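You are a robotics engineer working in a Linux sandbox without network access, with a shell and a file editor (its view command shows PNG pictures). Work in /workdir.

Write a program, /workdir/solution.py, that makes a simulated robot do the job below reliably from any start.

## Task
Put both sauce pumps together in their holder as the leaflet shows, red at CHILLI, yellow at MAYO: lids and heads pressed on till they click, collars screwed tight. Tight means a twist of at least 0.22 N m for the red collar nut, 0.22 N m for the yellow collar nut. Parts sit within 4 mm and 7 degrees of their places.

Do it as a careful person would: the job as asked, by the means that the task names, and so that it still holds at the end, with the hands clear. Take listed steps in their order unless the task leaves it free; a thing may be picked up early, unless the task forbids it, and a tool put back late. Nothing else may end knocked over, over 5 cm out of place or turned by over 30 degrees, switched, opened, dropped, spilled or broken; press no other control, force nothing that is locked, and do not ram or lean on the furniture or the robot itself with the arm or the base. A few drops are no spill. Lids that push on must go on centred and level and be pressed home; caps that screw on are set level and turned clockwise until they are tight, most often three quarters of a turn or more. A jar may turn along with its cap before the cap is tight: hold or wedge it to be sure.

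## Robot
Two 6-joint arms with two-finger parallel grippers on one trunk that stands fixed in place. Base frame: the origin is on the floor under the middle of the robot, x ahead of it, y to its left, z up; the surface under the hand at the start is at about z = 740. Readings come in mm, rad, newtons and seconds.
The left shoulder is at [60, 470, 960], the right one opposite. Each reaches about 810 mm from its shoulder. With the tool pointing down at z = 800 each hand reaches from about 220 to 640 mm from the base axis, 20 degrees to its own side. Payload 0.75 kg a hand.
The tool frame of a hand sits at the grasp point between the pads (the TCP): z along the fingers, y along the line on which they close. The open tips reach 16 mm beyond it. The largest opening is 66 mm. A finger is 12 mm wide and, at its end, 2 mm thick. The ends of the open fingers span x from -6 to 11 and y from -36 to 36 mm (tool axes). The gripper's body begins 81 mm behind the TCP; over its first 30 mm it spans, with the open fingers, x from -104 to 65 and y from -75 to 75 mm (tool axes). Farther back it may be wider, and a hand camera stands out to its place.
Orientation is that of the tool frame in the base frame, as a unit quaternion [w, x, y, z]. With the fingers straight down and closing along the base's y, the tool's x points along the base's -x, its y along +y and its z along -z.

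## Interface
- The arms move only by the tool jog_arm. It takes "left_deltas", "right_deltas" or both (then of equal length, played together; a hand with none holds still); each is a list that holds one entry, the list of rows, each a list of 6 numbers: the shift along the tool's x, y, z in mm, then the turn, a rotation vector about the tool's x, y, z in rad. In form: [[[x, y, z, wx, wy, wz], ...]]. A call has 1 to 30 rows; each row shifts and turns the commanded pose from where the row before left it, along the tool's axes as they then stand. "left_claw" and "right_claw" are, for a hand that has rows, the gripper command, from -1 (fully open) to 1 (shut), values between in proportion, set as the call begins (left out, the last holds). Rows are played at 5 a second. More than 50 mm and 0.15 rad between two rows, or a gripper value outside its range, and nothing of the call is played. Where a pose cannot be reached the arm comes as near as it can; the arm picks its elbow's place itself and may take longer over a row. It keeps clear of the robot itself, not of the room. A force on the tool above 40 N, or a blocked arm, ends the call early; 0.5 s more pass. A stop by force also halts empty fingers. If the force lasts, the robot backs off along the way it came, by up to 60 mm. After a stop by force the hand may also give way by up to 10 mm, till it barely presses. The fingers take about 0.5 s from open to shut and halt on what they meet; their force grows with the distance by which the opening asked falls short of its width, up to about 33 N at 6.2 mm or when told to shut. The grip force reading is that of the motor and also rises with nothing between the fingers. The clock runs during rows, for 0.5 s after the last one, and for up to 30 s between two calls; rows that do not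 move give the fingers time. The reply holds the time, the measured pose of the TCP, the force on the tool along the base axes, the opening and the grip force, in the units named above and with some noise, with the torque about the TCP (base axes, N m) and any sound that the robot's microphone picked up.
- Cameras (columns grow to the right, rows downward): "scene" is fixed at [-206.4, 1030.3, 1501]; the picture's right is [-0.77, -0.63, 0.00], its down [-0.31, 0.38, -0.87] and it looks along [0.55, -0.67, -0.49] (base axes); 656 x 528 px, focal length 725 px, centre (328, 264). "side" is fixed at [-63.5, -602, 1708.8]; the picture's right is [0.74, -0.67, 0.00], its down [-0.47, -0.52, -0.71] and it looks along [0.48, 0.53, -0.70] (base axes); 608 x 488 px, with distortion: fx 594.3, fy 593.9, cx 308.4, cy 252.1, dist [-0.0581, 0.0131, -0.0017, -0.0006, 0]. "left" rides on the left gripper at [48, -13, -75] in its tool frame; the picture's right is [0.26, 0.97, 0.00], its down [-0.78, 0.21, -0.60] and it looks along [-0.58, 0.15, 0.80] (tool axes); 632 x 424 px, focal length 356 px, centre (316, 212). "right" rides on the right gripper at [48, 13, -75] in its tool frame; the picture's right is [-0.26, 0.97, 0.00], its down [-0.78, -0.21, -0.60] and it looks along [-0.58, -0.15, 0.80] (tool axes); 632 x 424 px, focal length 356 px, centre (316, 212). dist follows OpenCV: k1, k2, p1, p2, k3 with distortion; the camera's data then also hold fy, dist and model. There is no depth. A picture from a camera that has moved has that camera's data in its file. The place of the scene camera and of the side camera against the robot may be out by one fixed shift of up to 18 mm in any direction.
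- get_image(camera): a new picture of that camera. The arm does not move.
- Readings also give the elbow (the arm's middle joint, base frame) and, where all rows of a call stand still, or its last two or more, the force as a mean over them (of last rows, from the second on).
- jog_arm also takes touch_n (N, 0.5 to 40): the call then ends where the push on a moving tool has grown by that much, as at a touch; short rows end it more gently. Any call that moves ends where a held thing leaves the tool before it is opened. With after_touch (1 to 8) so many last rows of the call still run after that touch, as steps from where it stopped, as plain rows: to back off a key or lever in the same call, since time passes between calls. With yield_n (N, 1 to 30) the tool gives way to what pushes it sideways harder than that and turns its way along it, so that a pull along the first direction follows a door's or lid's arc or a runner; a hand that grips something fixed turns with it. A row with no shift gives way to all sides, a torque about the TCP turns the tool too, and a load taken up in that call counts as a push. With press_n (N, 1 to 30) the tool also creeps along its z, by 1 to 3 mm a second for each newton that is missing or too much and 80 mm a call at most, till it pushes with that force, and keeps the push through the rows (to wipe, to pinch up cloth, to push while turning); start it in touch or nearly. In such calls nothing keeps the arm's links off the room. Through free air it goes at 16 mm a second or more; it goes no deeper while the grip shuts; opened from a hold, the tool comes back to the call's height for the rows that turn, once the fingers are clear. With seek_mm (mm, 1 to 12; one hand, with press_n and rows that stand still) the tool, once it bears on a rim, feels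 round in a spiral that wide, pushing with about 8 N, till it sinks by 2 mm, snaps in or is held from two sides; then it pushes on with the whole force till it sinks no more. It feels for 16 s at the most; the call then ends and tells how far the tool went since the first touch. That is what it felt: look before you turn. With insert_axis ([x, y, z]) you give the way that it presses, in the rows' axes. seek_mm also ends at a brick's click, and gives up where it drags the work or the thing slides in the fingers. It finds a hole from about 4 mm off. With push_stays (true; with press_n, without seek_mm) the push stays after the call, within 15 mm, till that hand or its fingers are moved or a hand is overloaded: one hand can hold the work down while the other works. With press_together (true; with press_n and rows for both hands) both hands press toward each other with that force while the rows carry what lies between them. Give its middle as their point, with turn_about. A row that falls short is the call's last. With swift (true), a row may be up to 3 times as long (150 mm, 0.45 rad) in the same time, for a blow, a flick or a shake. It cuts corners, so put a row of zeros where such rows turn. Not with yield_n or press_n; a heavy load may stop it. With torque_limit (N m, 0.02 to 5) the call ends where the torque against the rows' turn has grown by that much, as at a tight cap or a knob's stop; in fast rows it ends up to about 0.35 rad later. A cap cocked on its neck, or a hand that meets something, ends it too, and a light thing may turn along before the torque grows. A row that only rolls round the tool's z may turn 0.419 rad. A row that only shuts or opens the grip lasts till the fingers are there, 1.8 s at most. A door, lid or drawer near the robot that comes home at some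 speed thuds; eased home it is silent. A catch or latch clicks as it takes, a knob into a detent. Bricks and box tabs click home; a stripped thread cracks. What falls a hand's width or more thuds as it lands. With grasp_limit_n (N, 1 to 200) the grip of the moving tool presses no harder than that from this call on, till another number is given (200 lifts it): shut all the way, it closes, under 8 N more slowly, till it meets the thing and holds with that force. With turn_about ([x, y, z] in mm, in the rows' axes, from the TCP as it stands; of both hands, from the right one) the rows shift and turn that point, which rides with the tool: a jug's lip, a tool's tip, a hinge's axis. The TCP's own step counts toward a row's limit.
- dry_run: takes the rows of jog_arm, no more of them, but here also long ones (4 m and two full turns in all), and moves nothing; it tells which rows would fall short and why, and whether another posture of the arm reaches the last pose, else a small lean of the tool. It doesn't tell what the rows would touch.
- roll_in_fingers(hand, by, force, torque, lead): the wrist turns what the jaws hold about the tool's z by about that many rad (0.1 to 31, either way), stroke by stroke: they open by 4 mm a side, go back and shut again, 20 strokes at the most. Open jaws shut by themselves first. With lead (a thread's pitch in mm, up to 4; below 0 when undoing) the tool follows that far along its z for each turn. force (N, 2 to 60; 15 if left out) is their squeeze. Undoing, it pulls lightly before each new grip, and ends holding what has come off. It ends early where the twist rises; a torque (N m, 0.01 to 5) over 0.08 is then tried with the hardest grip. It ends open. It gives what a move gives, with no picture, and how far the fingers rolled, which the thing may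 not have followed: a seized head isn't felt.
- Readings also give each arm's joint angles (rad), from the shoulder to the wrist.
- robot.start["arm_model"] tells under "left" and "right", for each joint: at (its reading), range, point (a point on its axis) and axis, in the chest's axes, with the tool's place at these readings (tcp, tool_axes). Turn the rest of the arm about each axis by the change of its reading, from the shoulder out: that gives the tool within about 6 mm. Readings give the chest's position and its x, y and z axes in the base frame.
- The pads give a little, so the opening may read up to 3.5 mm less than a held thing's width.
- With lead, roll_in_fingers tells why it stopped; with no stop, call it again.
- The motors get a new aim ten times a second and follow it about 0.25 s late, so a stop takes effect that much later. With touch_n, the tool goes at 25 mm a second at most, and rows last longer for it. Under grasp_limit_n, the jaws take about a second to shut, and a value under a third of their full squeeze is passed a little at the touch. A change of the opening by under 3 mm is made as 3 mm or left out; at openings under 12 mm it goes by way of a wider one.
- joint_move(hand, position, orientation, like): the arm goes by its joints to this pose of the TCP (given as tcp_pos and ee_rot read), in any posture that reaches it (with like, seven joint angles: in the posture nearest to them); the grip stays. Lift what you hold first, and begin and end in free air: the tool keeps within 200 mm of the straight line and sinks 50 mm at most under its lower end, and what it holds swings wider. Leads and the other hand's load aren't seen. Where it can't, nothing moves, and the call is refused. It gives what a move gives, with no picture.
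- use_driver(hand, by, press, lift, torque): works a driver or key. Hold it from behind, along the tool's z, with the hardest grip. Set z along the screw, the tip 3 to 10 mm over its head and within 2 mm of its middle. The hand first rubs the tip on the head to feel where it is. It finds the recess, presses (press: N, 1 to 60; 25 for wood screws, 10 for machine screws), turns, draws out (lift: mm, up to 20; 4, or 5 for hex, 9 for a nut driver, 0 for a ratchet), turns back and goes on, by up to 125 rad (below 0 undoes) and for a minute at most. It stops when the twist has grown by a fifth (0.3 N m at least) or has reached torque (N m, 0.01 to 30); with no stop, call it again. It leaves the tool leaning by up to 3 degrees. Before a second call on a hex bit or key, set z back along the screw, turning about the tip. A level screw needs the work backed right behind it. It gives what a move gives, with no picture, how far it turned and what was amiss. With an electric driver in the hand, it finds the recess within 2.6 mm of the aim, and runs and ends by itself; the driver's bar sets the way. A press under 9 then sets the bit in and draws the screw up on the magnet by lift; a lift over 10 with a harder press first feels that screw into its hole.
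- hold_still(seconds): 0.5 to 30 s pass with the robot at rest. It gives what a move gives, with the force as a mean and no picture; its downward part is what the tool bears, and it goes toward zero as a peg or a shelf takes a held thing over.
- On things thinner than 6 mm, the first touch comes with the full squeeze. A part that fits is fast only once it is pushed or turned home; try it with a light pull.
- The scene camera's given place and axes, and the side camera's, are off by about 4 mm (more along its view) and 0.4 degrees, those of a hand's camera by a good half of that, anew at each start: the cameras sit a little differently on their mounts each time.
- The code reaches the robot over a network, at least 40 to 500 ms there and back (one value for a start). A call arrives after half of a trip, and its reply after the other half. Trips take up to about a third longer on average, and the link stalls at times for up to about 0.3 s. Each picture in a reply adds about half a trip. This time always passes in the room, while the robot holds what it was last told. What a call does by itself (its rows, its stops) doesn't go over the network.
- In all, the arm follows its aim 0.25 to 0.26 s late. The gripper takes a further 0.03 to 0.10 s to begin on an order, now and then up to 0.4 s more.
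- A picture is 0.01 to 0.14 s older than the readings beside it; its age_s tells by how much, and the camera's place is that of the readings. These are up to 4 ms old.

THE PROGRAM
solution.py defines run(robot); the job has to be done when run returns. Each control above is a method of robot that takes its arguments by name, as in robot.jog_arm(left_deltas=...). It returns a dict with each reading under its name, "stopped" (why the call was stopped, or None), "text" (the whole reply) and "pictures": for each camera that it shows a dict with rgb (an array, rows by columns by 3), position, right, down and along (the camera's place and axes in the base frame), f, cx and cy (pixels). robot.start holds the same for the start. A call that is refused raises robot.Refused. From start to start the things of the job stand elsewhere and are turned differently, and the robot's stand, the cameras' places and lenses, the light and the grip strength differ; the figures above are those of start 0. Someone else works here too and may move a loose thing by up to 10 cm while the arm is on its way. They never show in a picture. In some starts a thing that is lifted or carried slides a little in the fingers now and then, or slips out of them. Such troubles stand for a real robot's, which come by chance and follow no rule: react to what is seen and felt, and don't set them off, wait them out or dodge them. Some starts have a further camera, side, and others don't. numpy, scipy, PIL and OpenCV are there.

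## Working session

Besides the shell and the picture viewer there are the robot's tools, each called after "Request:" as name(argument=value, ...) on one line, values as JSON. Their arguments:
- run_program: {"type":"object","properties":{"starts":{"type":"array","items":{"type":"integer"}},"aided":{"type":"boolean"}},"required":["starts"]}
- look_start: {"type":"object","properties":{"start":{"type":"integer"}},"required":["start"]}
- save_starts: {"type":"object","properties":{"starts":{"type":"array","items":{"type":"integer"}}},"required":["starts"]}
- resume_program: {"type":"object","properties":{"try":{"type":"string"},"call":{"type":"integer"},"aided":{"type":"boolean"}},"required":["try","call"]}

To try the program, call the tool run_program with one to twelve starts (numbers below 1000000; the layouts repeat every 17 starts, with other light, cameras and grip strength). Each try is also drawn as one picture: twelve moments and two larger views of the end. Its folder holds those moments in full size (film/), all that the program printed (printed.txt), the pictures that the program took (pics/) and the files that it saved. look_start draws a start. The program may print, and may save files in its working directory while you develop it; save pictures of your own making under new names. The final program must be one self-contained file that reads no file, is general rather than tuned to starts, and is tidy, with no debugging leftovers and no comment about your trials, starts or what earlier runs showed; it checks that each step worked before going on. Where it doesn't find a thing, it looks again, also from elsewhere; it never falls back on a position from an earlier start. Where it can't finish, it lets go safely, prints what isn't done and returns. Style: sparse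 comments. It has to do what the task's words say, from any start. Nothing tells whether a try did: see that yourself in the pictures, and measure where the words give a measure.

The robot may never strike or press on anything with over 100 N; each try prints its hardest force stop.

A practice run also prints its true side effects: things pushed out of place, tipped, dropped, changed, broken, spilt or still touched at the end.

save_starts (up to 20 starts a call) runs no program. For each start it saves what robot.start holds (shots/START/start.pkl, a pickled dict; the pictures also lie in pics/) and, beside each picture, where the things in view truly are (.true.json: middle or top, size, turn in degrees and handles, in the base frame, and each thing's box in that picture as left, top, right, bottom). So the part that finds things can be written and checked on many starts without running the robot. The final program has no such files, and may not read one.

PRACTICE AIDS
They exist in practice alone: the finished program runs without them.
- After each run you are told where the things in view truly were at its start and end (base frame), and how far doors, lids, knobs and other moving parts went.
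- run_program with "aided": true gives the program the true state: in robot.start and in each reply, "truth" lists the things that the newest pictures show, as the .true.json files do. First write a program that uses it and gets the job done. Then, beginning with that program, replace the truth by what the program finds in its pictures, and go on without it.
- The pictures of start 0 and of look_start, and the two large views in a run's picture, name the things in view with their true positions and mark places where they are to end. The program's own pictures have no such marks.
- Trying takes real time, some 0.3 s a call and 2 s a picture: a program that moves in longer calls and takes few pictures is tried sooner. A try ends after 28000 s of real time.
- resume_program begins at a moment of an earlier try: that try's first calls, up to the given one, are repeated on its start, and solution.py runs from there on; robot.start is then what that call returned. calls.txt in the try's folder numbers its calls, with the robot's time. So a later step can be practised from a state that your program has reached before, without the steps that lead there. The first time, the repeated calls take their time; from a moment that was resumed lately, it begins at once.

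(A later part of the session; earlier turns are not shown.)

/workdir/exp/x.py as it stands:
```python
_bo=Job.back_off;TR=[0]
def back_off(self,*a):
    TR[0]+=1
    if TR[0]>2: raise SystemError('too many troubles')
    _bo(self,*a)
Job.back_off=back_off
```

```bash
cd /workdir && wc -l src/*.py exp/dbg.py exp/x.py && cat src/a_geom.py src/b_parts.py
```

```text
  279 src/a_geom.py
   97 src/b_parts.py
   81 src/c_kin.py
  261 src/d_view.py
  169 src/e_arm.py
  183 src/f_find.py
  227 src/g_plan.py
  362 src/h_job.py
  111 exp/dbg.py
    6 exp/x.py
 1776 total
"""Assembles the twin sauce pump with two arms, guided by the hand cameras. Units: mm, rad, N."""
import os

os.environ.setdefault("OPENBLAS_NUM_THREADS", "1")

import collections
import contextlib
import functools
import itertools
import re

import cv2
import numpy as np
from scipy import ndimage
from scipy.sparse.csgraph import dijkstra
from scipy.spatial.transform import Rotation

cv2.setNumThreads(1)

DEG = np.pi / 180
X, Y, Z = np.eye(3)
TABLE = 740.0


# ---------------------------------------------------------------- geometry

def norm(v):
    return np.sqrt(np.einsum("...i,...i", v, v))


def unit(v):
    return v / np.maximum(norm(v), 1e-9)[..., None]


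def rot(v):
    return cv2.Rodrigues(np.asarray(v, float))[0]


def yaws(degrees):
    return np.array([rot(angle * DEG * Z) for angle in degrees])


def rotvec(R):
    return Rotation.from_matrix(R).as_rotvec()


def heading(angle):
    return np.stack([np.cos(angle), np.sin(angle), np.zeros_like(angle, float)], -1)


def bearing(v):
    return np.arctan2(v[1], v[0])


def wrap(angle):
    return (angle + np.pi) % (2 * np.pi) - np.pi


def angle_between(a, b):
    return np.arccos(np.clip(unit(a) @ unit(b), -1, 1))


def swing(a, b):
    """The smallest rotation that takes direction a to direction b."""
    return rot(unit(np.cross(a, b + 1e-7 * X)) * angle_between(a, b))


def pose(p=(0, 0, 0), R=None):
    T = np.eye(4)
    T[:3, 3] = p
    if R is not None:
        T[:3, :3] = R
    return T


def inv(T):
    return pose(-T[:3, :3].T @ T[:3, 3], T[:3, :3].T)


def apply(T, P):
    return np.asarray(P, float) @ T[:3, :3].T + T[:3, 3]


def unapply(T, P):
    return (P - T[:3, 3]) @ T[:3, :3]


def shifted(T, v):
    T = T.copy()
    T[..., :3, 3] += v
    return T


def turned(T, R, about):
    return pose(about + R @ (T[:3, 3] - about), R @ T[:3, :3])


def nudged(T, d):
    return pose(T[:3, 3] + d[:3], rot(d[3:]) @ T[:3, :3])


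def offset(T, origin):
    return np.r_[T[:3, 3] - origin[:3, 3], rotvec(T[:3, :3] @ origin[:3, :3].T)]


def separation(a, b):
    step = offset(a, b)
    return max(norm(step[:3]), 280 * norm(step[3:]))


def grid(*axes):
    return np.stack(np.meshgrid(*axes, indexing="ij"), -1).reshape(-1, len(axes)).astype(float)


def line_points(a, b, step):
    n = max(1, int(norm(b - a) / step))
    return a + np.outer((np.arange(n) + 0.5) / n, b - a), np.tile(unit(b - a), (n, 1))


def circle_points(r, z, step):
    angle = np.linspace(0, 2 * np.pi, max(12, int(2 * np.pi * r / step)), endpoint=False)
    return r * heading(angle) + z * Z, heading(angle + np.pi / 2)


def joined(pairs):
    return tuple(np.concatenate(column) for column in zip(*pairs))


class Lathe:
    """A solid of revolution about z; the (r, z) profile runs anticlockwise."""

    def __init__(self, profile, rims=None):
        self.profile = np.array(profile, float)
        self.a, self.b = self.profile, np.roll(self.profile, -1, 0)
        if rims is None:
            out = self.b - self.a
            into = np.roll(out, 1, 0)
            convex = into[:, 0] * out[:, 1] - into[:, 1] * out[:, 0] >= 0
            rims = self.a[convex & (self.a[:, 0] > 0)]
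        self.rims = rims
        self.radius, self.top = self.profile.max(0)
        self.foot = self.profile[:, 1].min()
        solid = np.zeros((int(4 * (self.top - self.foot + 40)), int(4 * (self.radius + 20))), np.uint8)
        cv2.fillPoly(solid, [np.rint(4 * (self.profile + [0, 20 - self.foot])).astype(np.int32)], 1)
        self.field = (cv2.distanceTransform(1 - solid, cv2.DIST_L2, 5) - cv2.distanceTransform(solid, cv2.DIST_L2, 5)) / 4
        self.hull = np.concatenate([circle_points(r, z, 12)[0] for r, z in rims])
        walls = np.concatenate([line_points(a, b, 12)[0] for a, b in zip(self.a, self.b) if b[1] > a[1]])
        self.skin = np.concatenate([self.hull] + [circle_points(r, z, 20)[0] for r, z in walls])

    def edges(self, eye, step):
        found = [circle_points(r, z, step) for r, z in self.rims]
        for (r0, z0), (r1, z1) in zip(self.a, self.b):
            if z1 - z0 > 2:
                c = (r0 + (r1 - r0) * (eye[2] - z0) / (z1 - z0)) / max(norm(eye[:2]), 1e-6)
                for side in (-1, 1) if abs(c) < 1 else ():
                    out = heading(bearing(eye) + side * np.arccos(c))
                    found.append(line_points(r0 * out + z0 * Z, r1 * out + z1 * Z, step))
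        return joined(found)

    def hit(self, eye, rays):
        (r0, z0), (r1, z1) = self.a.T, self.b.T
        flat = z0 == z1
        slope = (r1 - r0) / np.where(flat, 1, z1 - z0)
        dz = rays[:, 2:] + 1e-12
        rr, er, ee = (rays[:, :2] ** 2).sum(1, keepdims=True), rays[:, :2] @ eye[:2, None], eye[:2] @ eye[:2]
        t = (z0 - eye[2]) / dz
        r = np.sqrt(np.maximum(rr * t * t + 2 * er * t + ee, 0))
        first = np.where(flat & ((r - r0) * (r - r1) <= 0) & (t > 0), t, np.inf)
        k = r0 + slope * (eye[2] - z0)
        a, b, c = rr - (slope * dz) ** 2 + 1e-12, er - k * slope * dz, ee - k * k
        disc = b * b - a * c
        for side in (-1, 1):
            t = (-b + side * np.sqrt(np.abs(disc))) / a
            z = eye[2] + t * dz
            first = np.minimum(first, np.where(~flat & (disc > 0) & ((z - z0) * (z - z1) <= 0) & (t > 0), t, np.inf))
        return first.min(1)

    def distance(self, P):
        r, z = np.hypot(P[..., 0], P[..., 1]), P[..., 2]
        far = np.hypot(np.maximum(r - self.radius, 0), z - np.clip(z, self.foot, self.top))
        i = np.clip(4 * (z + 20 - self.foot) + 0.5, 0, self.field.shape[0] - 1).astype(int)
        j = np.clip(4 * r + 0.5, 0, self.field.shape[1] - 1).astype(int)
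        return np.where(far < 19, self.field[i, j], far)


class Box:
    def __init__(self, low, high):
        self.low, self.high = np.array(low, float), np.array(high, float)
        self.corners = grid(*zip(low, high))
        self.sides = [(a, b) for a, b in itertools.combinations(self.corners, 2) if (a != b).sum() == 1]
        self.hull = np.r_[self.corners, self.edges(None, 40)[0]]

    def edges(self, eye, step):
        return joined([line_points(a, b, step) for a, b in self.sides])

    def hit(self, eye, rays):
        a, b = (self.low - eye) / (rays + 1e-12), (self.high - eye) / (rays + 1e-12)
        enter, leave = np.minimum(a, b).max(1), np.maximum(a, b).min(1)
        return np.where((enter < leave) & (enter > 0), enter, np.inf)

    def distance(self, P):
        d = np.maximum(self.low - P, P - self.high)
        return norm(np.maximum(d, 0)) + np.minimum(d.max(-1), 0)


class Sphere:
    """A mirror ball; the horizon that it reflects is one of its edges."""

    def __init__(self, radius):
        self.radius = radius
        self.hull = self.skin = radius * unit(grid(*[(-1, 0, 1)] * 3))

    def edges(self, eye, step):
        z = self.radius ** 2 / norm(eye)
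        R = swing(Z, unit(eye))
        level, along = circle_points(1, 0, step / self.radius)
        horizon = unit(level + unit(eye))
        return joined([[v @ R.T for v in circle_points(np.sqrt(self.radius ** 2 - z * z), z, step)],
                       [self.radius * horizon, unit(unit(level + 0.01 * along + unit(eye)) - horizon)]])

    def hit(self, eye, rays):
        b = rays @ eye
        disc = b * b - eye @ eye + self.radius ** 2
        return np.where((disc > 0) & (b < 0), -b - np.sqrt(np.abs(disc)), np.inf)

    def distance(self, P):
        return norm(P) - self.radius


class Shape:
    """A union of solids, each at its own pose."""

    def __init__(self, *solids):
        self.solids = [s if isinstance(s, tuple) else (s, pose()) for s in solids]
        self.hull = np.concatenate([apply(T, s.hull) for s, T in self.solids])
        self.low, self.high = self.hull.min(0), self.hull.max(0)
        self.middle, self.reach = (self.low + self.high) / 2, norm(self.high - self.low) / 2

    def edges(self, eye, step):
        found = []
        for solid, T in self.solids:
            P, D = solid.edges(unapply(T, eye), step)
            found.append((apply(T, P), D @ T[:3, :3].T))
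        P, D = joined(found)
        seen = self.hit(eye, unit(P - eye)) > norm(P - eye) - 1.0
        return P[seen], D[seen]

    def hit(self, eye, rays):
        return np.min([s.hit(unapply(T, eye), rays @ T[:3, :3]) for s, T in self.solids], 0)

    def distance(self, P):
        return np.min([s.distance(unapply(T, P)) for s, T in self.solids], 0)


class Bored(Shape):
    """The first solid with the others cut out of its top."""

    def hit(self, eye, rays):
        t = self.solids[0][0].hit(eye, rays)
        P = eye + np.minimum(t, 1e4)[:, None] * rays
        for well, T in self.solids[1:]:
            local = unapply(T, P)
            r, down = local[:, :2], np.minimum(rays[:, 2], -1e-9)
            a, b = (rays[:, :2] ** 2).sum(1) + 1e-12, (r * rays[:, :2]).sum(1)
            wall = (-b + np.sqrt(np.abs(b * b - a * ((r * r).sum(1) - well.radius ** 2)))) / a
            inside = (norm(r) < well.radius) & (local[:, 2] > well.top - 0.01)
            t = np.where(inside, t + np.minimum(wall, (well.foot - well.top) / down), t)
        return t

    def distance(self, P):
        d = self.solids[0][0].distance(P)
        for well, T in self.solids[1:]:
            local = unapply(T, P)
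            d = np.maximum(d, np.minimum(well.radius - norm(local[..., :2]), local[..., 2] - well.foot))
        return d


def tube(inner, outer, foot, top):
    return Lathe([(inner, foot), (outer, foot), (outer, top), (inner, top)])


# ---------------------------------------------------------------- the things of the job

TRAY_FLOOR, TRAY_RIM = 8.0, 16.0
WELLS, WELL_FLOOR, HOLDER_TOP = {"red": -58.0, "yellow": 58.0}, 8.0, 55.0
WELL = Lathe([(0, WELL_FLOOR), (43.5, WELL_FLOOR), (43.5, HOLDER_TOP), (0, HOLDER_TOP)], [(43.5, HOLDER_TOP)])
SHAPES = {
    "holder": Bored(Box((-118, -60, 0), (118, 60, HOLDER_TOP)), *[(WELL, pose(x * X)) for x in WELLS.values()]),
    "tray": Shape(
        Box((-155, -115, 0), (155, 115, TRAY_FLOOR)),
        Box((-156, -116, 0), (-153, 116, TRAY_RIM)), Box((153, -116, 0), (156, 116, TRAY_RIM)),
        Box((-156, -116, 0), (156, -113, TRAY_RIM)), Box((-156, 113, 0), (156, 116, TRAY_RIM)),
        (tube(6.5, 11, 8, 48), pose(70 * Y)), tube(11.5, 16, 8, 13),
        (tube(0, 6.5, 8, 20), pose(-70 * Y)), (tube(4.5, 9, 8, 18), pose((-100, 8, 0)))),
    "leaflet": Shape(Box((0, -210, 0), (222, 210, 4)), (Box((0, -210, 0), (3, 210, 297)), pose(4 * Z, rot(30 * DEG * Y)))),
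    "jar": Shape(Lathe([(0, 0), (42, 0), (42, 110), (38.5, 110), (38.5, 4), (0, 4)],
                       [(42, 0), (42, 59.4), (42, 99), (42, 110), (38.5, 110)])),
    "lid": Shape(Lathe([(16, 0), (37.5, 0), (37.5, 8), (44, 8), (44, 12), (20, 12), (20, 28), (16, 28)])),
    "barrel": Shape(Lathe([(0, 0), (6, 0), (6, 50), (15, 60), (15, 121), (19.5, 121), (19.5, 129), (12, 129), (12, 62), (0, 62)],
                          [(6, 0), (19.5, 121), (19.5, 129), (12, 129)])),
    "ball": Shape((Sphere(7), pose(7 * Z))),
    "spring": Shape(tube(0, 10.5, 0, 48)),
    "plunger": Shape(Lathe([(0, 0), (11, 0), (11, 12), (6, 12), (6, 75), (5, 76), (0, 76)], [(11, 0), (11, 12), (5.3, 75.8)])),
    "nut": Shape(Lathe([(21, 0), (26, 0), (26, 23), (7, 23), (7, 18), (21, 18)])),
    "head": Shape(Lathe([(6, 0), (16, 0), (16, 22), (18, 22), (18, 26), (17, 27), (0, 27), (0, 14), (6, 14)],
                        [(6, 0), (16, 0), (18, 22), (17.4, 26.7)]),
                  (tube(0, 4.5, 16, 47), pose((0, 0, 17), rot(90 * DEG * X))),
                  (tube(0, 4.5, 0, 10), pose((0, -47, 17), rot(135 * DEG * X)))),
}
SOCKET = np.array([0, 70, TRAY_FLOOR])
STANDING = np.array([10, 10, 0.3, 0.3 * DEG, 0.3 * DEG, 10 * DEG])
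LOOSE = np.array([10, 10, 8, 10 * DEG, 10 * DEG, 10 * DEG])
SEATED = np.array([3, 3, 0.7, 1 * DEG, 1 * DEG, 1 * DEG])


class Thing:
    """T is its pose in the base frame, or in the tool frame while a hand holds it."""

    def __init__(self, kind, colour, T):
        self.kind, self.colour, self.T = kind, colour, T
        self.shape = SHAPES[kind]
        self.hand, self.grip, self.sure = None, None, kind != "ball"

    def __str__(self):
        return f"{self.colour} {self.kind}" if self.colour in ("red", "yellow") else self.kind

    @property
    def place(self):
        return self.T if self.hand is None else self.hand.tool @ self.T

    @property
    def middle(self):
        return apply(self.place, self.shape.middle)

    @property
    def axis(self):
        return self.place[:3, 2]

    def at(self, height):
        return apply(self.place, height * Z)

    def freedoms(self, spread, about=None):
        """Pose changes by the spread along each axis and round each axis through a point, the middle if none is given."""
        lever = self.T[:3, 3] - (apply(self.T, self.shape.middle) if about is None else about)
        changes = np.diag(spread).astype(float)
        changes[3:, :3] = np.cross(changes[3:, 3:], lever)
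        return changes[np.abs(spread) > [0.5] * 3 + [DEG] * 3]


# The parts in the leaflet's order, with the height of each one's foot above the floor of its well.
SEATS = {"jar": 0, "lid": 103, "barrel": 10, "ball": 74, "spring": 76, "plunger": 124, "nut": 121.5, "head": 187.5}
UNFASTENED = {"nut": 9, "head": 5}
DROPPED_IN = ("barrel", "ball", "spring")
# The narrow places on a part's way down: whose top it has to pass, with which height of its own, and how far off it may be.
ENTRIES = {"jar": [("holder", 0, 0.8)], "lid": [("jar", 0, 0.6)], "barrel": [("lid", 0, 4), ("lid", 55, 1)],
           "ball": [("barrel", 0, 1)], "spring": [("barrel", 0, 0.6)], "plunger": [("barrel", 0, 0.6)],
           "nut": [("plunger", 0, 4), ("plunger", 17.5, 0.6), ("barrel", 0, 0.6)], "head": [("plunger", 0, 0.6)]}
HOVER = 20


class Pump:
    def __init__(self, colour, holder):
        self.colour, self.holder, self.parts = colour, holder, {}

    def in_sight(self):
        return [t for t in (self.holder, *self.parts.values()) if t.kind not in ("ball", "spring")][-4:]

    def mouth(self, kind):
        if kind == "holder":
            return apply(self.holder.T, [WELLS[self.colour], 0, HOLDER_TOP])
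        return self.parts[kind].at(SHAPES[kind].high[2])

    def seat(self, kind):
        """Where a part belongs; a head there points its spout to the side of the labels."""
        guide = ENTRIES[kind][-1][0]
        return pose(np.r_[self.mouth(guide)[:2], TABLE + WELL_FLOOR + SEATS[kind]], rot(bearing(self.holder.T[:3, 0]) * Z))
```

View /workdir/view/a.png

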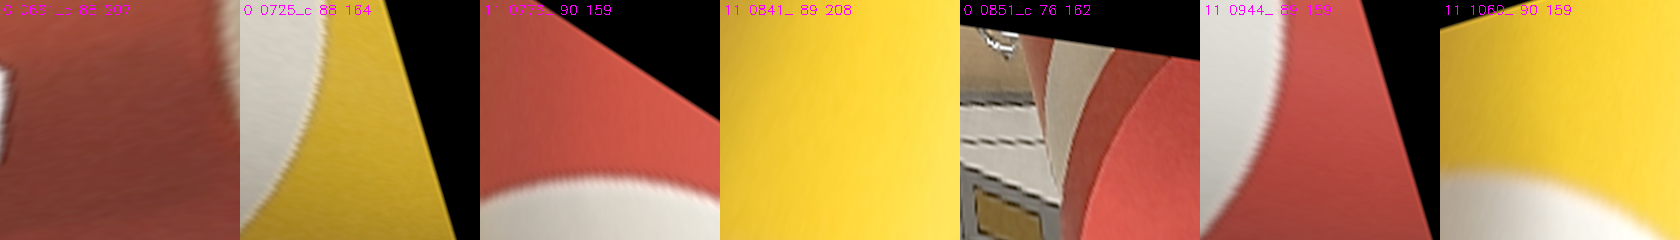

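```bash
cd /workdir && cat src/c_kin.py src/d_view.py src/e_arm.py
```

```text
# ---------------------------------------------------------------- arm and hand model

UPPER_ARM, FOREARM, HAND = np.array([59.55, 0, 300]), 300.0, 199.8
JOINT_LOW = np.array([-160, -60, 27, -158, 12, -158]) * DEG
JOINT_HIGH = np.array([160, 67, 160, 158, 122, 158]) * DEG
OPEN = 66.0
# Sections of a finger: z, its x range, and its inner and outer y beyond half the opening.
FINGER = np.array([(16.5, 0, 8.5, 0, 1.5), (0, -8, 11, 1.4, 8.5), (-20, -17, 15, 3.1, 17), (-33, -23, 19, 4.2, 22),
                   (-41, -26, 27, 4.9, 24.5), (-50, -30, 29.5, 5.7, 26.5), (-59, -26, 25, 6.5, 27), (-75, -22, 19, 6.5, 27)])
HAND_BODY = [Box((-25, -76, -102), (18, 76, -74)), Box((18, -36, -125), (68, 36, -70)),
             Box((-112, -25, -138), (-35, 25, -92)), Box((-40, -32, -230), (30, 32, -100))]
SHAPES["hand"] = Shape(*HAND_BODY, Box((-30, -60, -75), (30, 60, -20)), Box((-17, -45, -20), (15, 45, 17)))
SHAPES["forearm"] = Shape(tube(0, 45, -30, FOREARM))
SHAPES["trunk"] = Shape(Box((-500, -700, 0), (180, 700, 840)))


def finger_sections(width, side):
    return np.array([[(x, side * (width / 2 + y), z) for x in (x0, x1) for y in (y0, y1)] for z, x0, x1, y0, y1 in FINGER])


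class Kinematics:
    """One arm. errors: six joint offsets, two sags under the hand's weight, six for the camera's mount."""

    SPREAD = np.r_[np.array([1, 0.5, 0.5, 3, 3, 3, 0.2, 0.2]) * DEG, [1.5] * 3, [0.2 * DEG] * 3]

    def __init__(self, shoulder):
        self.shoulder = np.asarray(shoulder, float)
        self.errors, self.q = np.zeros(14), np.zeros(6)

    @property
    def tool(self):
        return self.true_tool(self.q)

    def links(self, q):
        upper = rot(q[0] * Z) @ rot(q[1] * Y)
        fore = upper @ rot(q[2] * Y)
        elbow = self.shoulder + upper @ UPPER_ARM
        return elbow, elbow + FOREARM * fore[:, 2], fore @ rot(q[3] * Z) @ rot(q[4] * Y) @ rot(q[5] * Z)

    def forward(self, q):
        _, wrist, R = self.links(q)
        return pose(wrist + HAND * R[:, 2], R)

    def inverse(self, T):
        """Joint angles for one pose or a stack of poses; out of reach, the elbow comes out straight."""
        x, y, z = np.moveaxis(T[..., :3, 3] - HAND * T[..., :3, 2] - self.shoulder, -1, 0)
        upper, crook = norm(UPPER_ARM), np.arctan2(UPPER_ARM[0], UPPER_ARM[2])
        bend = np.arccos(np.clip((x * x + y * y + z * z - upper ** 2 - FOREARM ** 2) / (2 * upper * FOREARM), -1, 1))
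        rise = np.arctan2(np.hypot(x, y), z) - np.arctan2(FOREARM * np.sin(bend), upper + FOREARM * np.cos(bend))
        yaw, pitch = np.arctan2(y, x), np.asarray(rise + bend)[..., None]
        side = heading(yaw + np.pi / 2)
        along = heading(yaw) * np.sin(pitch) + Z * np.cos(pitch)
        M = np.stack([np.cross(side, along), side, along], -2) @ T[..., :3, :3]
        return np.stack([yaw, rise - crook, bend + crook, np.arctan2(M[..., 1, 2], M[..., 0, 2]),
                         np.arccos(np.clip(M[..., 2, 2], -1, 1)), np.arctan2(M[..., 2, 1], -M[..., 2, 0])], -1)

    def strain(self, T):
        """A cost for coming near the joints' limits, infinite beyond them."""
        q = self.inverse(T) - self.errors[:6]
        margin = np.minimum(q - JOINT_LOW, JOINT_HIGH - q) / DEG
        return np.where(margin > 0, np.exp(-np.abs(margin) / [8, 3, 6, 8, 8, 8]), np.inf).sum(-1)

    def joint_errors(self, q, errors=None):
        errors = self.errors if errors is None else errors
        elbow, wrist, R = self.links(q)
        weight = np.cross(Z, R[:, 2])
        loads = weight @ unit(wrist - elbow), weight @ R @ rot(-q[5] * Z)[:, 1]
        return errors[:6] + np.r_[0, 0, 0, errors[6:8] * loads, 0]

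    def true_tool(self, q, errors=None):
        return self.forward(q + self.joint_errors(q, errors))

    def true_camera(self, q, mount, errors=None):
        errors = self.errors if errors is None else errors
        return self.true_tool(q, errors) @ nudged(mount, errors[8:])

    def jacobian(self, q):
        T = self.forward(q)
        return np.array([offset(self.forward(q + 1e-4 * d), T) for d in np.eye(6)]).T / 1e-4


# ---------------------------------------------------------------- pictures and pose fitting

def ramp(x, low, high):
    return np.clip((x - low) / (high - low), 0, 1)


def sample(image, uv, how=cv2.INTER_LINEAR):
    count = uv.size // 2
    rows = np.resize(uv.astype(np.float32), (count // 128 + 1, 128, 2))
    return cv2.remap(image, rows, None, how).reshape(-1, *image.shape[2:])[:count].reshape(uv.shape[:-1] + image.shape[2:])


def blurred(image, sigma):
    return cv2.GaussianBlur(image.astype(np.float32), (0, 0), sigma)


def camera_pose(picture):
    axes = np.array([picture["right"], picture["down"], picture["along"]]).T
    return pose(picture["position"], Rotation.from_matrix(axes).as_matrix())


class View:
    """A picture of a hand's camera."""

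    def __init__(self, picture, arm):
        self.rgb, self.arm, self.q, self.other_tool = np.asarray(picture["rgb"]), arm, arm.q, arm.other.tool
        self.f, self.centre = picture["f"], np.array([picture["cx"], picture["cy"]]) - 0.5
        self.mount = inv(arm.forward(arm.q)) @ camera_pose(picture)
        self.update(np.zeros(6))
        self.clear = np.zeros(self.rgb.shape[:2], np.uint8)
        self.clear[1:-1, 1:-1] = 1
        for hand, side in itertools.product((arm, arm.other), (-1, 1)):
            for pair in itertools.pairwise(apply(hand.tool, finger_sections(hand.width, side))):
                self.blank(self.clear, np.concatenate(pair))
        for box in HAND_BODY:
            self.blank(self.clear, apply(self.other_tool, box.hull))
        self.clear = cv2.erode(self.clear, np.ones((11, 11), np.uint8))

    def update(self, slack):
        self.slack = slack
        self.T = nudged(self.arm.true_camera(self.q, self.mount), slack)
        self.eye = self.T[:3, 3]
        self.tool = self.T @ inv(nudged(self.mount, self.arm.errors[8:]))

    def project(self, P):
        local = unapply(self.T, P)
        return self.f * local[..., :2] / np.maximum(local[..., 2:], 1) + self.centre

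    def blank(self, mask, P):
        uv = self.project(P[unapply(self.T, P)[:, 2] > 2])
        if len(uv):
            cv2.fillConvexPoly(mask, cv2.convexHull(np.clip(uv, -2e4, 2e4).astype(np.int32)), 0)

    def shows(self, P):
        return sample(self.clear, self.project(P), cv2.INTER_NEAREST) > 0

    def frame_of(self, thing):
        return pose() if thing.hand is None else self.tool if thing.hand is self.arm else self.other_tool

    def unhidden(self, P, others):
        seen = self.shows(P)
        rays, far = unit(P - self.eye), norm(P - self.eye)
        for other in others:
            T = self.frame_of(other) @ other.T
            near = seen & (norm(np.cross(rays, apply(T, other.shape.middle) - self.eye)) < other.shape.reach)
            if near.any():
                seen[near] = other.shape.hit(unapply(T, self.eye), rays[near] @ T[:3, :3]) > far[near] - 2.5
        return seen

    def outline(self, thing, others=(), spacing=4):
        """The visible edge points of a thing, their pixels and their normals in the picture."""
        T = self.frame_of(thing) @ thing.T
        if thing.kind == "ball":
            T = pose(apply(T, thing.shape.middle) - thing.shape.middle)
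        eye = unapply(T, self.eye)
        P, D = thing.shape.edges(eye, max(spacing * norm(eye - thing.shape.middle) / self.f, thing.shape.reach / 25))
        P, D = apply(T, P), D @ T[:3, :3].T
        seen = self.unhidden(P, [t for t in others if t is not thing]) if len(P) else []
        uv = self.project(P[seen])
        along = unit(self.project(P[seen] + D[seen] * 0.1) - uv)
        return P[seen], uv, along[:, ::-1] * [-1, 1]

    def tints(self):
        """For each colour, how much each pixel has of it, from 0 to 255."""
        r, g, b = cv2.split(np.log(blurred(self.rgb, 0.7) + 6))
        warm, sandy = r - g - self.arm.cast[0], g - b - self.arm.cast[1]
        tints = {"red": ramp(warm - 0.8 * np.maximum(sandy, 0), 0.15, 0.4),
                 "yellow": ramp(sandy - 1.5 * np.abs(warm), 0.25, 0.5),
                 "blue": ramp(-warm - sandy, 0, 0.25) * ramp(warm, -0.5, -0.38),
                 "grey": ramp(warm + sandy, -0.27, -0.07) * ramp(warm + sandy, 0.5, 0.3)}
        tints["grey"] = cv2.morphologyEx(tints["grey"], cv2.MORPH_OPEN, np.ones((5, 5), np.uint8))
        dy, dx = np.gradient(np.log(blurred(self.rgb.mean(2), 1) + 25))
        xx, xy, yy = (blurred(product, 2.2) for product in (dx * dx, dx * dy, dy * dy))
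        tints["glitter"] = ramp(np.sqrt(np.abs((xx + yy) / 2 - np.hypot((xx - yy) / 2, xy))), 0.016, 0.036)
        return {colour: (255 * tint).astype(np.uint8) for colour, tint in tints.items()}

    def tones(self):
        r, g, b = cv2.split(np.sqrt(blurred(self.rgb, 0.7) / 255))
        return (1e4 * cv2.merge([(r + g + b) / 3, r - b, (r + b) / 2 - g])).astype(np.int16)

    def uncovered(self, things):
        """The pixels that none of these things accounts for; a tray's floor and rim count as background."""
        free = self.clear.copy()
        for thing in things:
            for solid, at in thing.shape.solids:
                T = self.frame_of(thing) @ thing.T @ at
                if not (thing.kind == "tray" and isinstance(solid, Box)):
                    self.blank(free, apply(T, solid.hull))
        return cv2.erode(free, np.ones((5, 5), np.uint8))

    def edge_profiles(self, colour, uv, normals, reach):
        """Along each normal, at half-pixel steps: where an edge lies exactly, its contrast and its strength."""
        steps = np.arange(-reach - 1, reach + 1.1, 0.5)
        at = uv[:, None] + steps[:, None] * normals[:, None]
        along = normals[:, None, ::-1] * [1.2, -1.2]
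        a, b = (np.dstack([sample(self.tones, p) / 1e4, sample(self.tints[colour], p) / 2550]) for p in (at + along, at - along))
        mean = (a + b) / 2
        slope = norm(mean[:, 2:] - mean[:, :-2])
        before, here, after = slope[:, :-2], slope[:, 1:-1], slope[:, 2:]
        peak = (here >= before) & (here > after) & (here > norm(a - b)[:, 2:-2] / 1.6)
        peak &= sample(self.clear, at[:, 2:-2], cv2.INTER_NEAREST) > 0
        fine = np.clip((after - before) / np.maximum(2 * (2 * here - after - before), 1e-9), -0.5, 0.5)
        return steps[2:-2] + 0.5 * fine, here, peak * here ** 2 / (here ** 2 + 0.02 ** 2)

    def edge_offsets(self, colour, uv, normals, reach):
        """Signed distance along each normal to the likeliest edge, and that edge's strength."""
        where, contrast, strength = self.edge_profiles(colour, uv, normals, reach)
        best = np.arange(len(uv)), (strength * np.sqrt(contrast) * np.exp(-2 * (where / reach) ** 2)).argmax(1)
        return where[best], strength[best]

    def edge_motion(self, thing, P, normals):
        """How edge points move along their normals with the thing's pose, and with the camera's."""
        local, frame = unapply(self.T, P), self.frame_of(thing)
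        push = np.c_[normals, -(normals * local[:, :2]).sum(1) / local[:, 2]] * self.f / local[:, 2:] @ self.T[:3, :3].T
        lever = np.cross(P - (frame @ thing.T)[:3, 3], push)
        return (np.c_[push @ frame[:3, :3], lever @ frame[:3, :3]],
                np.c_[push, np.cross(P - self.eye, push)] * -(thing.hand is not self.arm))


def align(thing, freedoms, views, others, reach=24):
    """Finds by trial the mix of the given pose changes that lays most of the outline on edges."""
    rows = []
    for view in views:
        P, uv, normals = view.outline(thing, others, 7)
        if len(P):
            strength = view.edge_profiles(thing.colour, uv, normals, reach)[2].astype(np.float32)
            rows.append((view.edge_motion(thing, P, normals)[0] @ freedoms.T, strength))
    if sum(len(J) for J, _ in rows) > 10:
        (J, strength), best, random = joined(rows), np.zeros(len(freedoms)), np.random.default_rng(0)
        for scale, width in ((1, 9), (0.4, 5), (0.15, 3)):
            near = np.pad(cv2.blur(cv2.dilate(strength, np.ones((1, width))), (width, 1)), ((0, 0), (1, 1)), "mean")
            trials = np.r_[[best], best + scale * random.uniform(-1, 1, (50 * len(best) ** 2, len(best)))]
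            columns = np.clip(2 * (trials @ J.T + reach) + 1.5, 0, 4 * reach + 2).astype(int)
            best = trials[(near[np.arange(len(J)), columns].mean(1) - 0.02 * norm(trials)).argmax()]
        thing.T = nudged(thing.T, best @ freedoms)


def fit(spreads, views, others=(), reaches=(6, 4, 3, 2, 2), slack=(0.4, 0.08 * DEG), belief=None):
    """Moves things, each within its spread, so that their edges match the views.

    belief, a pair of arms and the information held on their errors, lets those errors be refined too.
    Returns for each thing the share of its edge points that were found, and their number.
    """
    things = list(spreads)
    arms, information = belief or ((), np.zeros((0, 0)))
    first = [t.T for t in things]
    known = np.concatenate([[]] + [a.errors for a in arms])
    spread = np.concatenate([spreads[t] for t in things] + [np.repeat(slack, 3) / (10 if v.arm.held else 1) for v in views])
    size = len(spread) + len(known)
    prior = np.diag(np.r_[1 / spread ** 2, 0 * known])
    prior[len(spread):, len(spread):] = information
    scene = things + [t for t in others if t not in spreads]
    for reach in reaches:
        H = prior.copy()
        g = -prior @ np.concatenate([offset(t.T, T) for t, T in zip(things, first)] + [v.slack for v in views]
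                                    + [np.concatenate([[]] + [a.errors for a in arms]) - known])
        found, total = np.zeros(len(things)), np.zeros(len(things))
        for j, view in enumerate(views):
            columns, chain = 6 * (len(things) + j) + np.arange(6), np.eye(6)
            if arms:
                T = view.arm.true_camera(view.q, view.mount)
                moved = [offset(view.arm.true_camera(view.q, view.mount, view.arm.errors + 1e-4 * d), T) for d in np.eye(14)]
                columns = np.r_[columns, len(spread) + 14 * arms.index(view.arm) + np.arange(14)]
                chain = np.c_[chain, np.array(moved).T / 1e-4]
            for i, thing in enumerate(things):
                P, uv, normals = view.outline(thing, scene)
                if len(P) < 6:
                    continue
                miss, strength = view.edge_offsets(thing.colour, uv, normals, reach)
                by_thing, by_camera = view.edge_motion(thing, P, normals)
                J = np.c_[by_thing, by_camera @ chain]
                weight = strength / (1 + (miss / (0.4 * reach)) ** 2) ** 2 / (0.6 * reach) ** 2
                at = np.r_[6 * i + np.arange(6), columns]
                H[np.ix_(at, at)] += J.T * weight @ J
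                g[at] += J.T * weight @ miss
                found[i] += (np.sqrt(strength) * (np.abs(miss) < 1.3)).sum()
                total[i] += len(P)
        step = np.linalg.solve(H, g)
        moves = step[:len(spread)].reshape(-1, 6)
        for thing, move in zip(things, moves):
            thing.T = nudged(thing.T, move)
        for arm, change in zip(arms, step[len(spread):].reshape(-1, 14)):
            arm.errors = arm.errors + change
        for view, move in zip(views, moves[len(things):]):
            view.update(view.slack + move)
    return {t: (f / max(n, 1), n) for t, f, n in zip(things, found, total)}


def matched_features(views):
    sift, features, pairs = cv2.SIFT_create(1000, contrastThreshold=0.02), [], []
    for view in views:
        mask = cv2.erode(view.clear, np.ones((17, 17), np.uint8))
        points, codes = sift.detectAndCompute(cv2.createCLAHE(2.5, (4, 3)).apply(cv2.cvtColor(view.rgb, cv2.COLOR_RGB2GRAY)), mask)
        if len(points) > 12:
            xy = (np.array([p.pt for p in points]) - 0.25 - view.centre) / view.f
            features.append((view, np.c_[xy, np.ones(len(xy))], np.sqrt(codes / codes.sum(1, keepdims=True))))
    for (a, rays_a, codes_a), (b, rays_b, codes_b) in itertools.combinations(features, 2):
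        likeness = codes_a @ codes_b.T
        partner = likeness.argmax(1)
        second, best = (1 - np.partition(likeness, -2, axis=1)[:, -2:]).T
        plane = unit(np.cross(b.eye - a.eye, rays_a @ a.T[:3, :3].T))
        good = np.flatnonzero((best < 0.56 * second) & (likeness.argmax(0)[partner] == np.arange(len(partner)))
                              & (np.abs((plane * unit(rays_b[partner] @ b.T[:3, :3].T)).sum(1)) < 0.25))
        if len(good) >= 12:
            inliers = cv2.findEssentialMat(rays_a[good, :2], rays_b[partner[good], :2], np.eye(3), cv2.RANSAC, 0.99, 1 / a.f)[1]
            good = good[inliers.ravel() > 0] if inliers is not None else []
        if len(good) >= 12:
            good = good[::len(good) // 40 + 1]
            pairs.append(([views.index(a)] * len(good), [views.index(b)] * len(good), rays_a[good], rays_b[partner[good]]))
    return pairs


def calibrate(arms, views):
    """Finds the arms' errors from features that several views share; returns the information gained."""
    i, j, rays_i, rays_j = joined(matched_features(views))
    spread = np.tile(Kinematics.SPREAD, len(arms))

    def misses(x):
        errors = dict(zip(arms, (x * spread).reshape(-1, 14)))
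        T = np.array([v.arm.true_camera(v.q, v.mount, errors[v.arm]) for v in views])
        Ri, Rj, base = T[i, :3, :3], T[j, :3, :3], T[j, :3, 3] - T[i, :3, 3]
        u, v = np.einsum("nij,nj->ni", Ri, rays_i), np.einsum("nij,nj->ni", Rj, rays_j)
        line_j, line_i = np.einsum("nji,nj->ni", Rj, np.cross(base, u)), np.einsum("nji,nj->ni", Ri, np.cross(base, v))
        return (line_j * rays_j).sum(1) / norm(np.c_[line_i[:, :2], line_j[:, :2]]) * views[0].f

    x = np.zeros(len(spread))
    for scale in (30, 15, 8, 8, 4, 4, 2, 2, 1, 1, 0.6, 0.6, 0.6):
        miss = misses(x)
        J = np.array([misses(x + 1e-3 * d) - miss for d in np.eye(len(x))]).T / 1e-3
        weight = 1 / (1 + (miss / scale) ** 2) / (2 * scale) ** 2
        H = J.T * weight @ J + np.eye(len(x))
        x -= np.linalg.solve(H, J.T * weight @ miss + x)
    for arm, errors in zip(arms, (x * spread).reshape(-1, 14)):
        arm.errors = errors
    for view in views:
        view.update(np.zeros(6))
    return H / np.outer(spread, spread)


# ---------------------------------------------------------------- moving an arm

class Trouble(Exception):
    """A step did not work out."""


def blend(a, b, share):
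    return nudged(a, share * offset(b, a))


class Arm(Kinematics):
    """The joints are soft and stick, so each is aimed past its goal by a lead that depends on its direction."""

    LEAD = np.array([0, -1.0, -0.6, 0, -0.15, 0]) * DEG
    PLAY = np.array([0.25, 0.55, 0.45, 0.12, 0.12, 0.2]) * DEG
    STIFFNESS = np.array([205, 205, 220, 35, 35, 35]) * 1000.0

    def __init__(self, robot, name):
        start = robot.start
        model = start["arm_model"][name]
        super().__init__(np.round(start["chest position"]) + model["point"][1])
        self.robot, self.name, self.other, self.held = robot, name, None, None
        self.side = np.sign(self.shoulder[1])
        self.signs = np.where([1, 0, 0, 1, 0, 1], np.sign(model["axis"][0][2]), 1)
        self.cast = np.zeros(2)
        self.trim, self.way, self.stuck = np.zeros((3, 6))
        self.read(start)
        self.aim, self.claim, self.clicked = self.forward(self.q), [], False
        self.mount = inv(self.aim) @ camera_pose(start["pictures"][name])

    def read(self, reply):
        q = np.delete(reply[self.name + "_joint angles"], 2) * self.signs
        J = self.jacobian(q)[:3]
        miss = reply[self.name + "_tcp_pos"] - self.forward(q)[:3, 3]
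        self.q = q + J.T @ np.linalg.solve(J @ J.T + 300 ** 2 * np.eye(3), miss)
        self.width = reply[self.name + "_gripper_width"]
        self.force, self.torque = np.array(reply[self.name + "_force"]), np.array(reply[self.name + "_torque"])

    def call(self, control, **arguments):
        reply = getattr(self.robot, control)(**arguments)
        for arm in (self, self.other):
            if arm.name + "_tcp_pos" in reply:
                arm.read(reply)
        self.clicked |= bool(re.search("heard:.*(snap|click)", reply["text"]))
        return reply

    def look(self):
        self.wait()
        return View(self.robot.get_image(camera=self.name)["pictures"][self.name], self)

    def joints_for(self, T):
        q = self.inverse(T)
        return q - self.joint_errors(q)

    def resync(self):
        """Sets the aim anew where the arm stands; rows are counted from the aim."""
        q = self.q + self.LEAD
        self.aim, self.trim, self.way = self.forward(q), np.zeros(6), np.zeros(6)
        self.call("joint_move", hand=self.name, position=self.aim[:3, 3].tolist(), like=np.insert(q * self.signs, 2, 0).tolist(),
                  orientation=np.roll(Rotation.from_matrix(self.aim[:3, :3]).as_quat(), 1).tolist())

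    def play(self, aims, width=None, **options):
        """Sends the joints to these aims in turn."""
        rows = []
        for aim in map(self.forward, np.clip(aims, JOINT_LOW - 1.5 * DEG, JOINT_HIGH + 2.5 * DEG)):
            start, step = self.aim, offset(aim, self.aim)
            count = int(max(norm(step[:3]) / 49, norm(step[3:]) / 0.145)) + 1
            for k in range(count):
                to = blend(start, aim, (k + 1) / count)
                rows.append(offset(inv(self.aim) @ to, pose()).tolist())
                self.aim = to
        if width is not None:
            options[self.name + "_claw"] = float(np.clip(1 - 2 * width / OPEN, -1, 1))
        for k in range(0, len(rows), 30):
            deltas = {self.name + "_deltas": [rows[k:k + 30]]}
            if len(rows) > 8 and "every row is in reach" not in self.robot.dry_run(**deltas)["text"]:
                self.halt(f"the {self.name} arm cannot go that way")
            reply = self.call("jog_arm", **deltas, **options)
            if self.held and self.width < 0.6 * self.held.grip.width:
                self.halt(f"the {self.let_go()} slipped out of the fingers")
            if reply["stopped"] or "out of reach" in reply["text"]:
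                self.halt(reply["stopped"] or f"the {self.name} arm fell short")

    def halt(self, reason):
        self.resync()
        raise Trouble(reason)

    def wait(self, rows=1, **options):
        self.play([self.inverse(self.aim)] * rows, **options)

    def follow(self, path, force=None, **options):
        aims, last = [], self.q
        for q in map(self.joints_for, path):
            self.way = np.where(np.abs(q - last) > 0.08 * DEG, np.sign(q - last), self.way)
            self.trim *= np.exp(-norm(q - last) / 0.3)
            load = 0 if force is None else force @ self.jacobian(q)[:3] / self.STIFFNESS
            aims.append(q + self.LEAD + self.trim + self.way * self.PLAY + load)
            last = q
        self.play(aims, **options)

    def move(self, *goals, pace=30, **options):
        """Goes in straight lines through the goals, easing in and out."""
        stops = [self.tool, *goals]
        marks = np.cumsum([0] + [separation(a, b) + 1e-3 for a, b in itertools.pairwise(stops)])
        count = int(marks[-1] / pace) + 2
        speed = np.minimum(np.minimum(np.arange(count) + 1, count - np.arange(count)), 3)
        at = np.interp(np.cumsum(speed) / speed.sum() * marks[-1], marks, np.arange(len(stops)))[:-1]
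        self.follow([blend(stops[int(s)], stops[int(s) + 1], s % 1) for s in at] + stops[-1:], **options)

    def sweep(self, start, goal):
        """The poses on the way when all joints turn evenly."""
        a, b = self.inverse(start), self.inverse(goal)
        return np.array([self.forward(q) for q in np.linspace(a, b, int(np.abs(b - a) @ [25, 25, 15, 10, 10, 6]) + 2)])

    def miss(self, goal, point):
        return np.r_[apply(goal, point) - apply(self.tool, point), offset(goal, self.tool)[3:]]

    def correct(self, goal, point, depth_weight):
        """One small step toward the goal, by the joints that need not turn back for it."""
        weights = np.r_[1, 1, depth_weight, [0.8 / DEG] * 3]
        J = self.jacobian(self.q)
        J[:3] += np.cross(J[3:].T, self.tool[:3, :3] @ point).T
        J, wanted = J * weights[:, None], self.miss(goal, point) * weights
        choices = []
        for used in grid(*[(0, 1)] * 6):
            A = J * used
            dq = np.linalg.solve(A.T @ A + (0.3 / DEG) ** 2 * np.eye(6), A.T @ wanted)
            turning = used * (dq * self.way <= 0)
            choices.append((norm(A @ dq - wanted) ** 2 + 0.02 * used.sum() + turning @ (0.25 * self.PLAY * norm(J.T)) ** 2, dq, used))
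        _, dq, used = min(choices, key=lambda c: c[0])
        way, before = np.where(used, np.sign(dq), self.way), self.q
        aim = self.inverse(self.aim) + 0.8 * dq + 0.6 * (way - self.way) * self.PLAY
        aim += used * (way == self.way) * self.stuck * way * 0.3 * self.PLAY
        self.play([aim])
        self.way, self.stuck = way, used * ((self.q - before) * way < 0.25 * np.abs(dq))
        self.trim = aim - self.q - self.LEAD - way * self.PLAY

    def settle(self, goal, point=16 * Z, across=0.6, depth=1.5, tries=10):
        self.stuck = np.zeros(6)
        for _ in range(tries):
            miss = self.miss(goal, point)
            if norm(miss[:2]) < across and abs(miss[2]) < depth and norm(miss[3:]) < (0.7 + across) * DEG:
                break
            if norm(miss[:3]) > 15:
                raise Trouble(f"the {self.name} arm does not get to its goal")
            self.correct(goal, point, across / depth)

    def descend(self, goal, point, give=6):
        """Lowers the tool till it is at the goal or lags behind its aim by give; returns the height that is left."""
        height = -self.miss(goal, point)[2]
        lag = 0
        while height > 0.8 and lag < give:
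            level = max(height - 12, min(height - lag - 2, 0))
            self.follow([shifted(goal, h * Z) for h in np.linspace(height - lag, level, int((height - lag - level) / 3) + 2)[1:]])
            height = -self.miss(goal, point)[2]
            lag = max(height - level, 0)
        return height

    def let_go(self):
        part, self.held = self.held, None
        part.T, part.hand = part.place, None
        return part


def hand_turn(yaw=0.0, lean=0.0, toward=0.0):
    """Fingers down, turned by yaw, then leant so that they point toward a bearing."""
    return rot(lean * heading(toward - np.pi / 2)) @ rot(yaw * Z) @ np.diag([-1.0, 1, -1])
```

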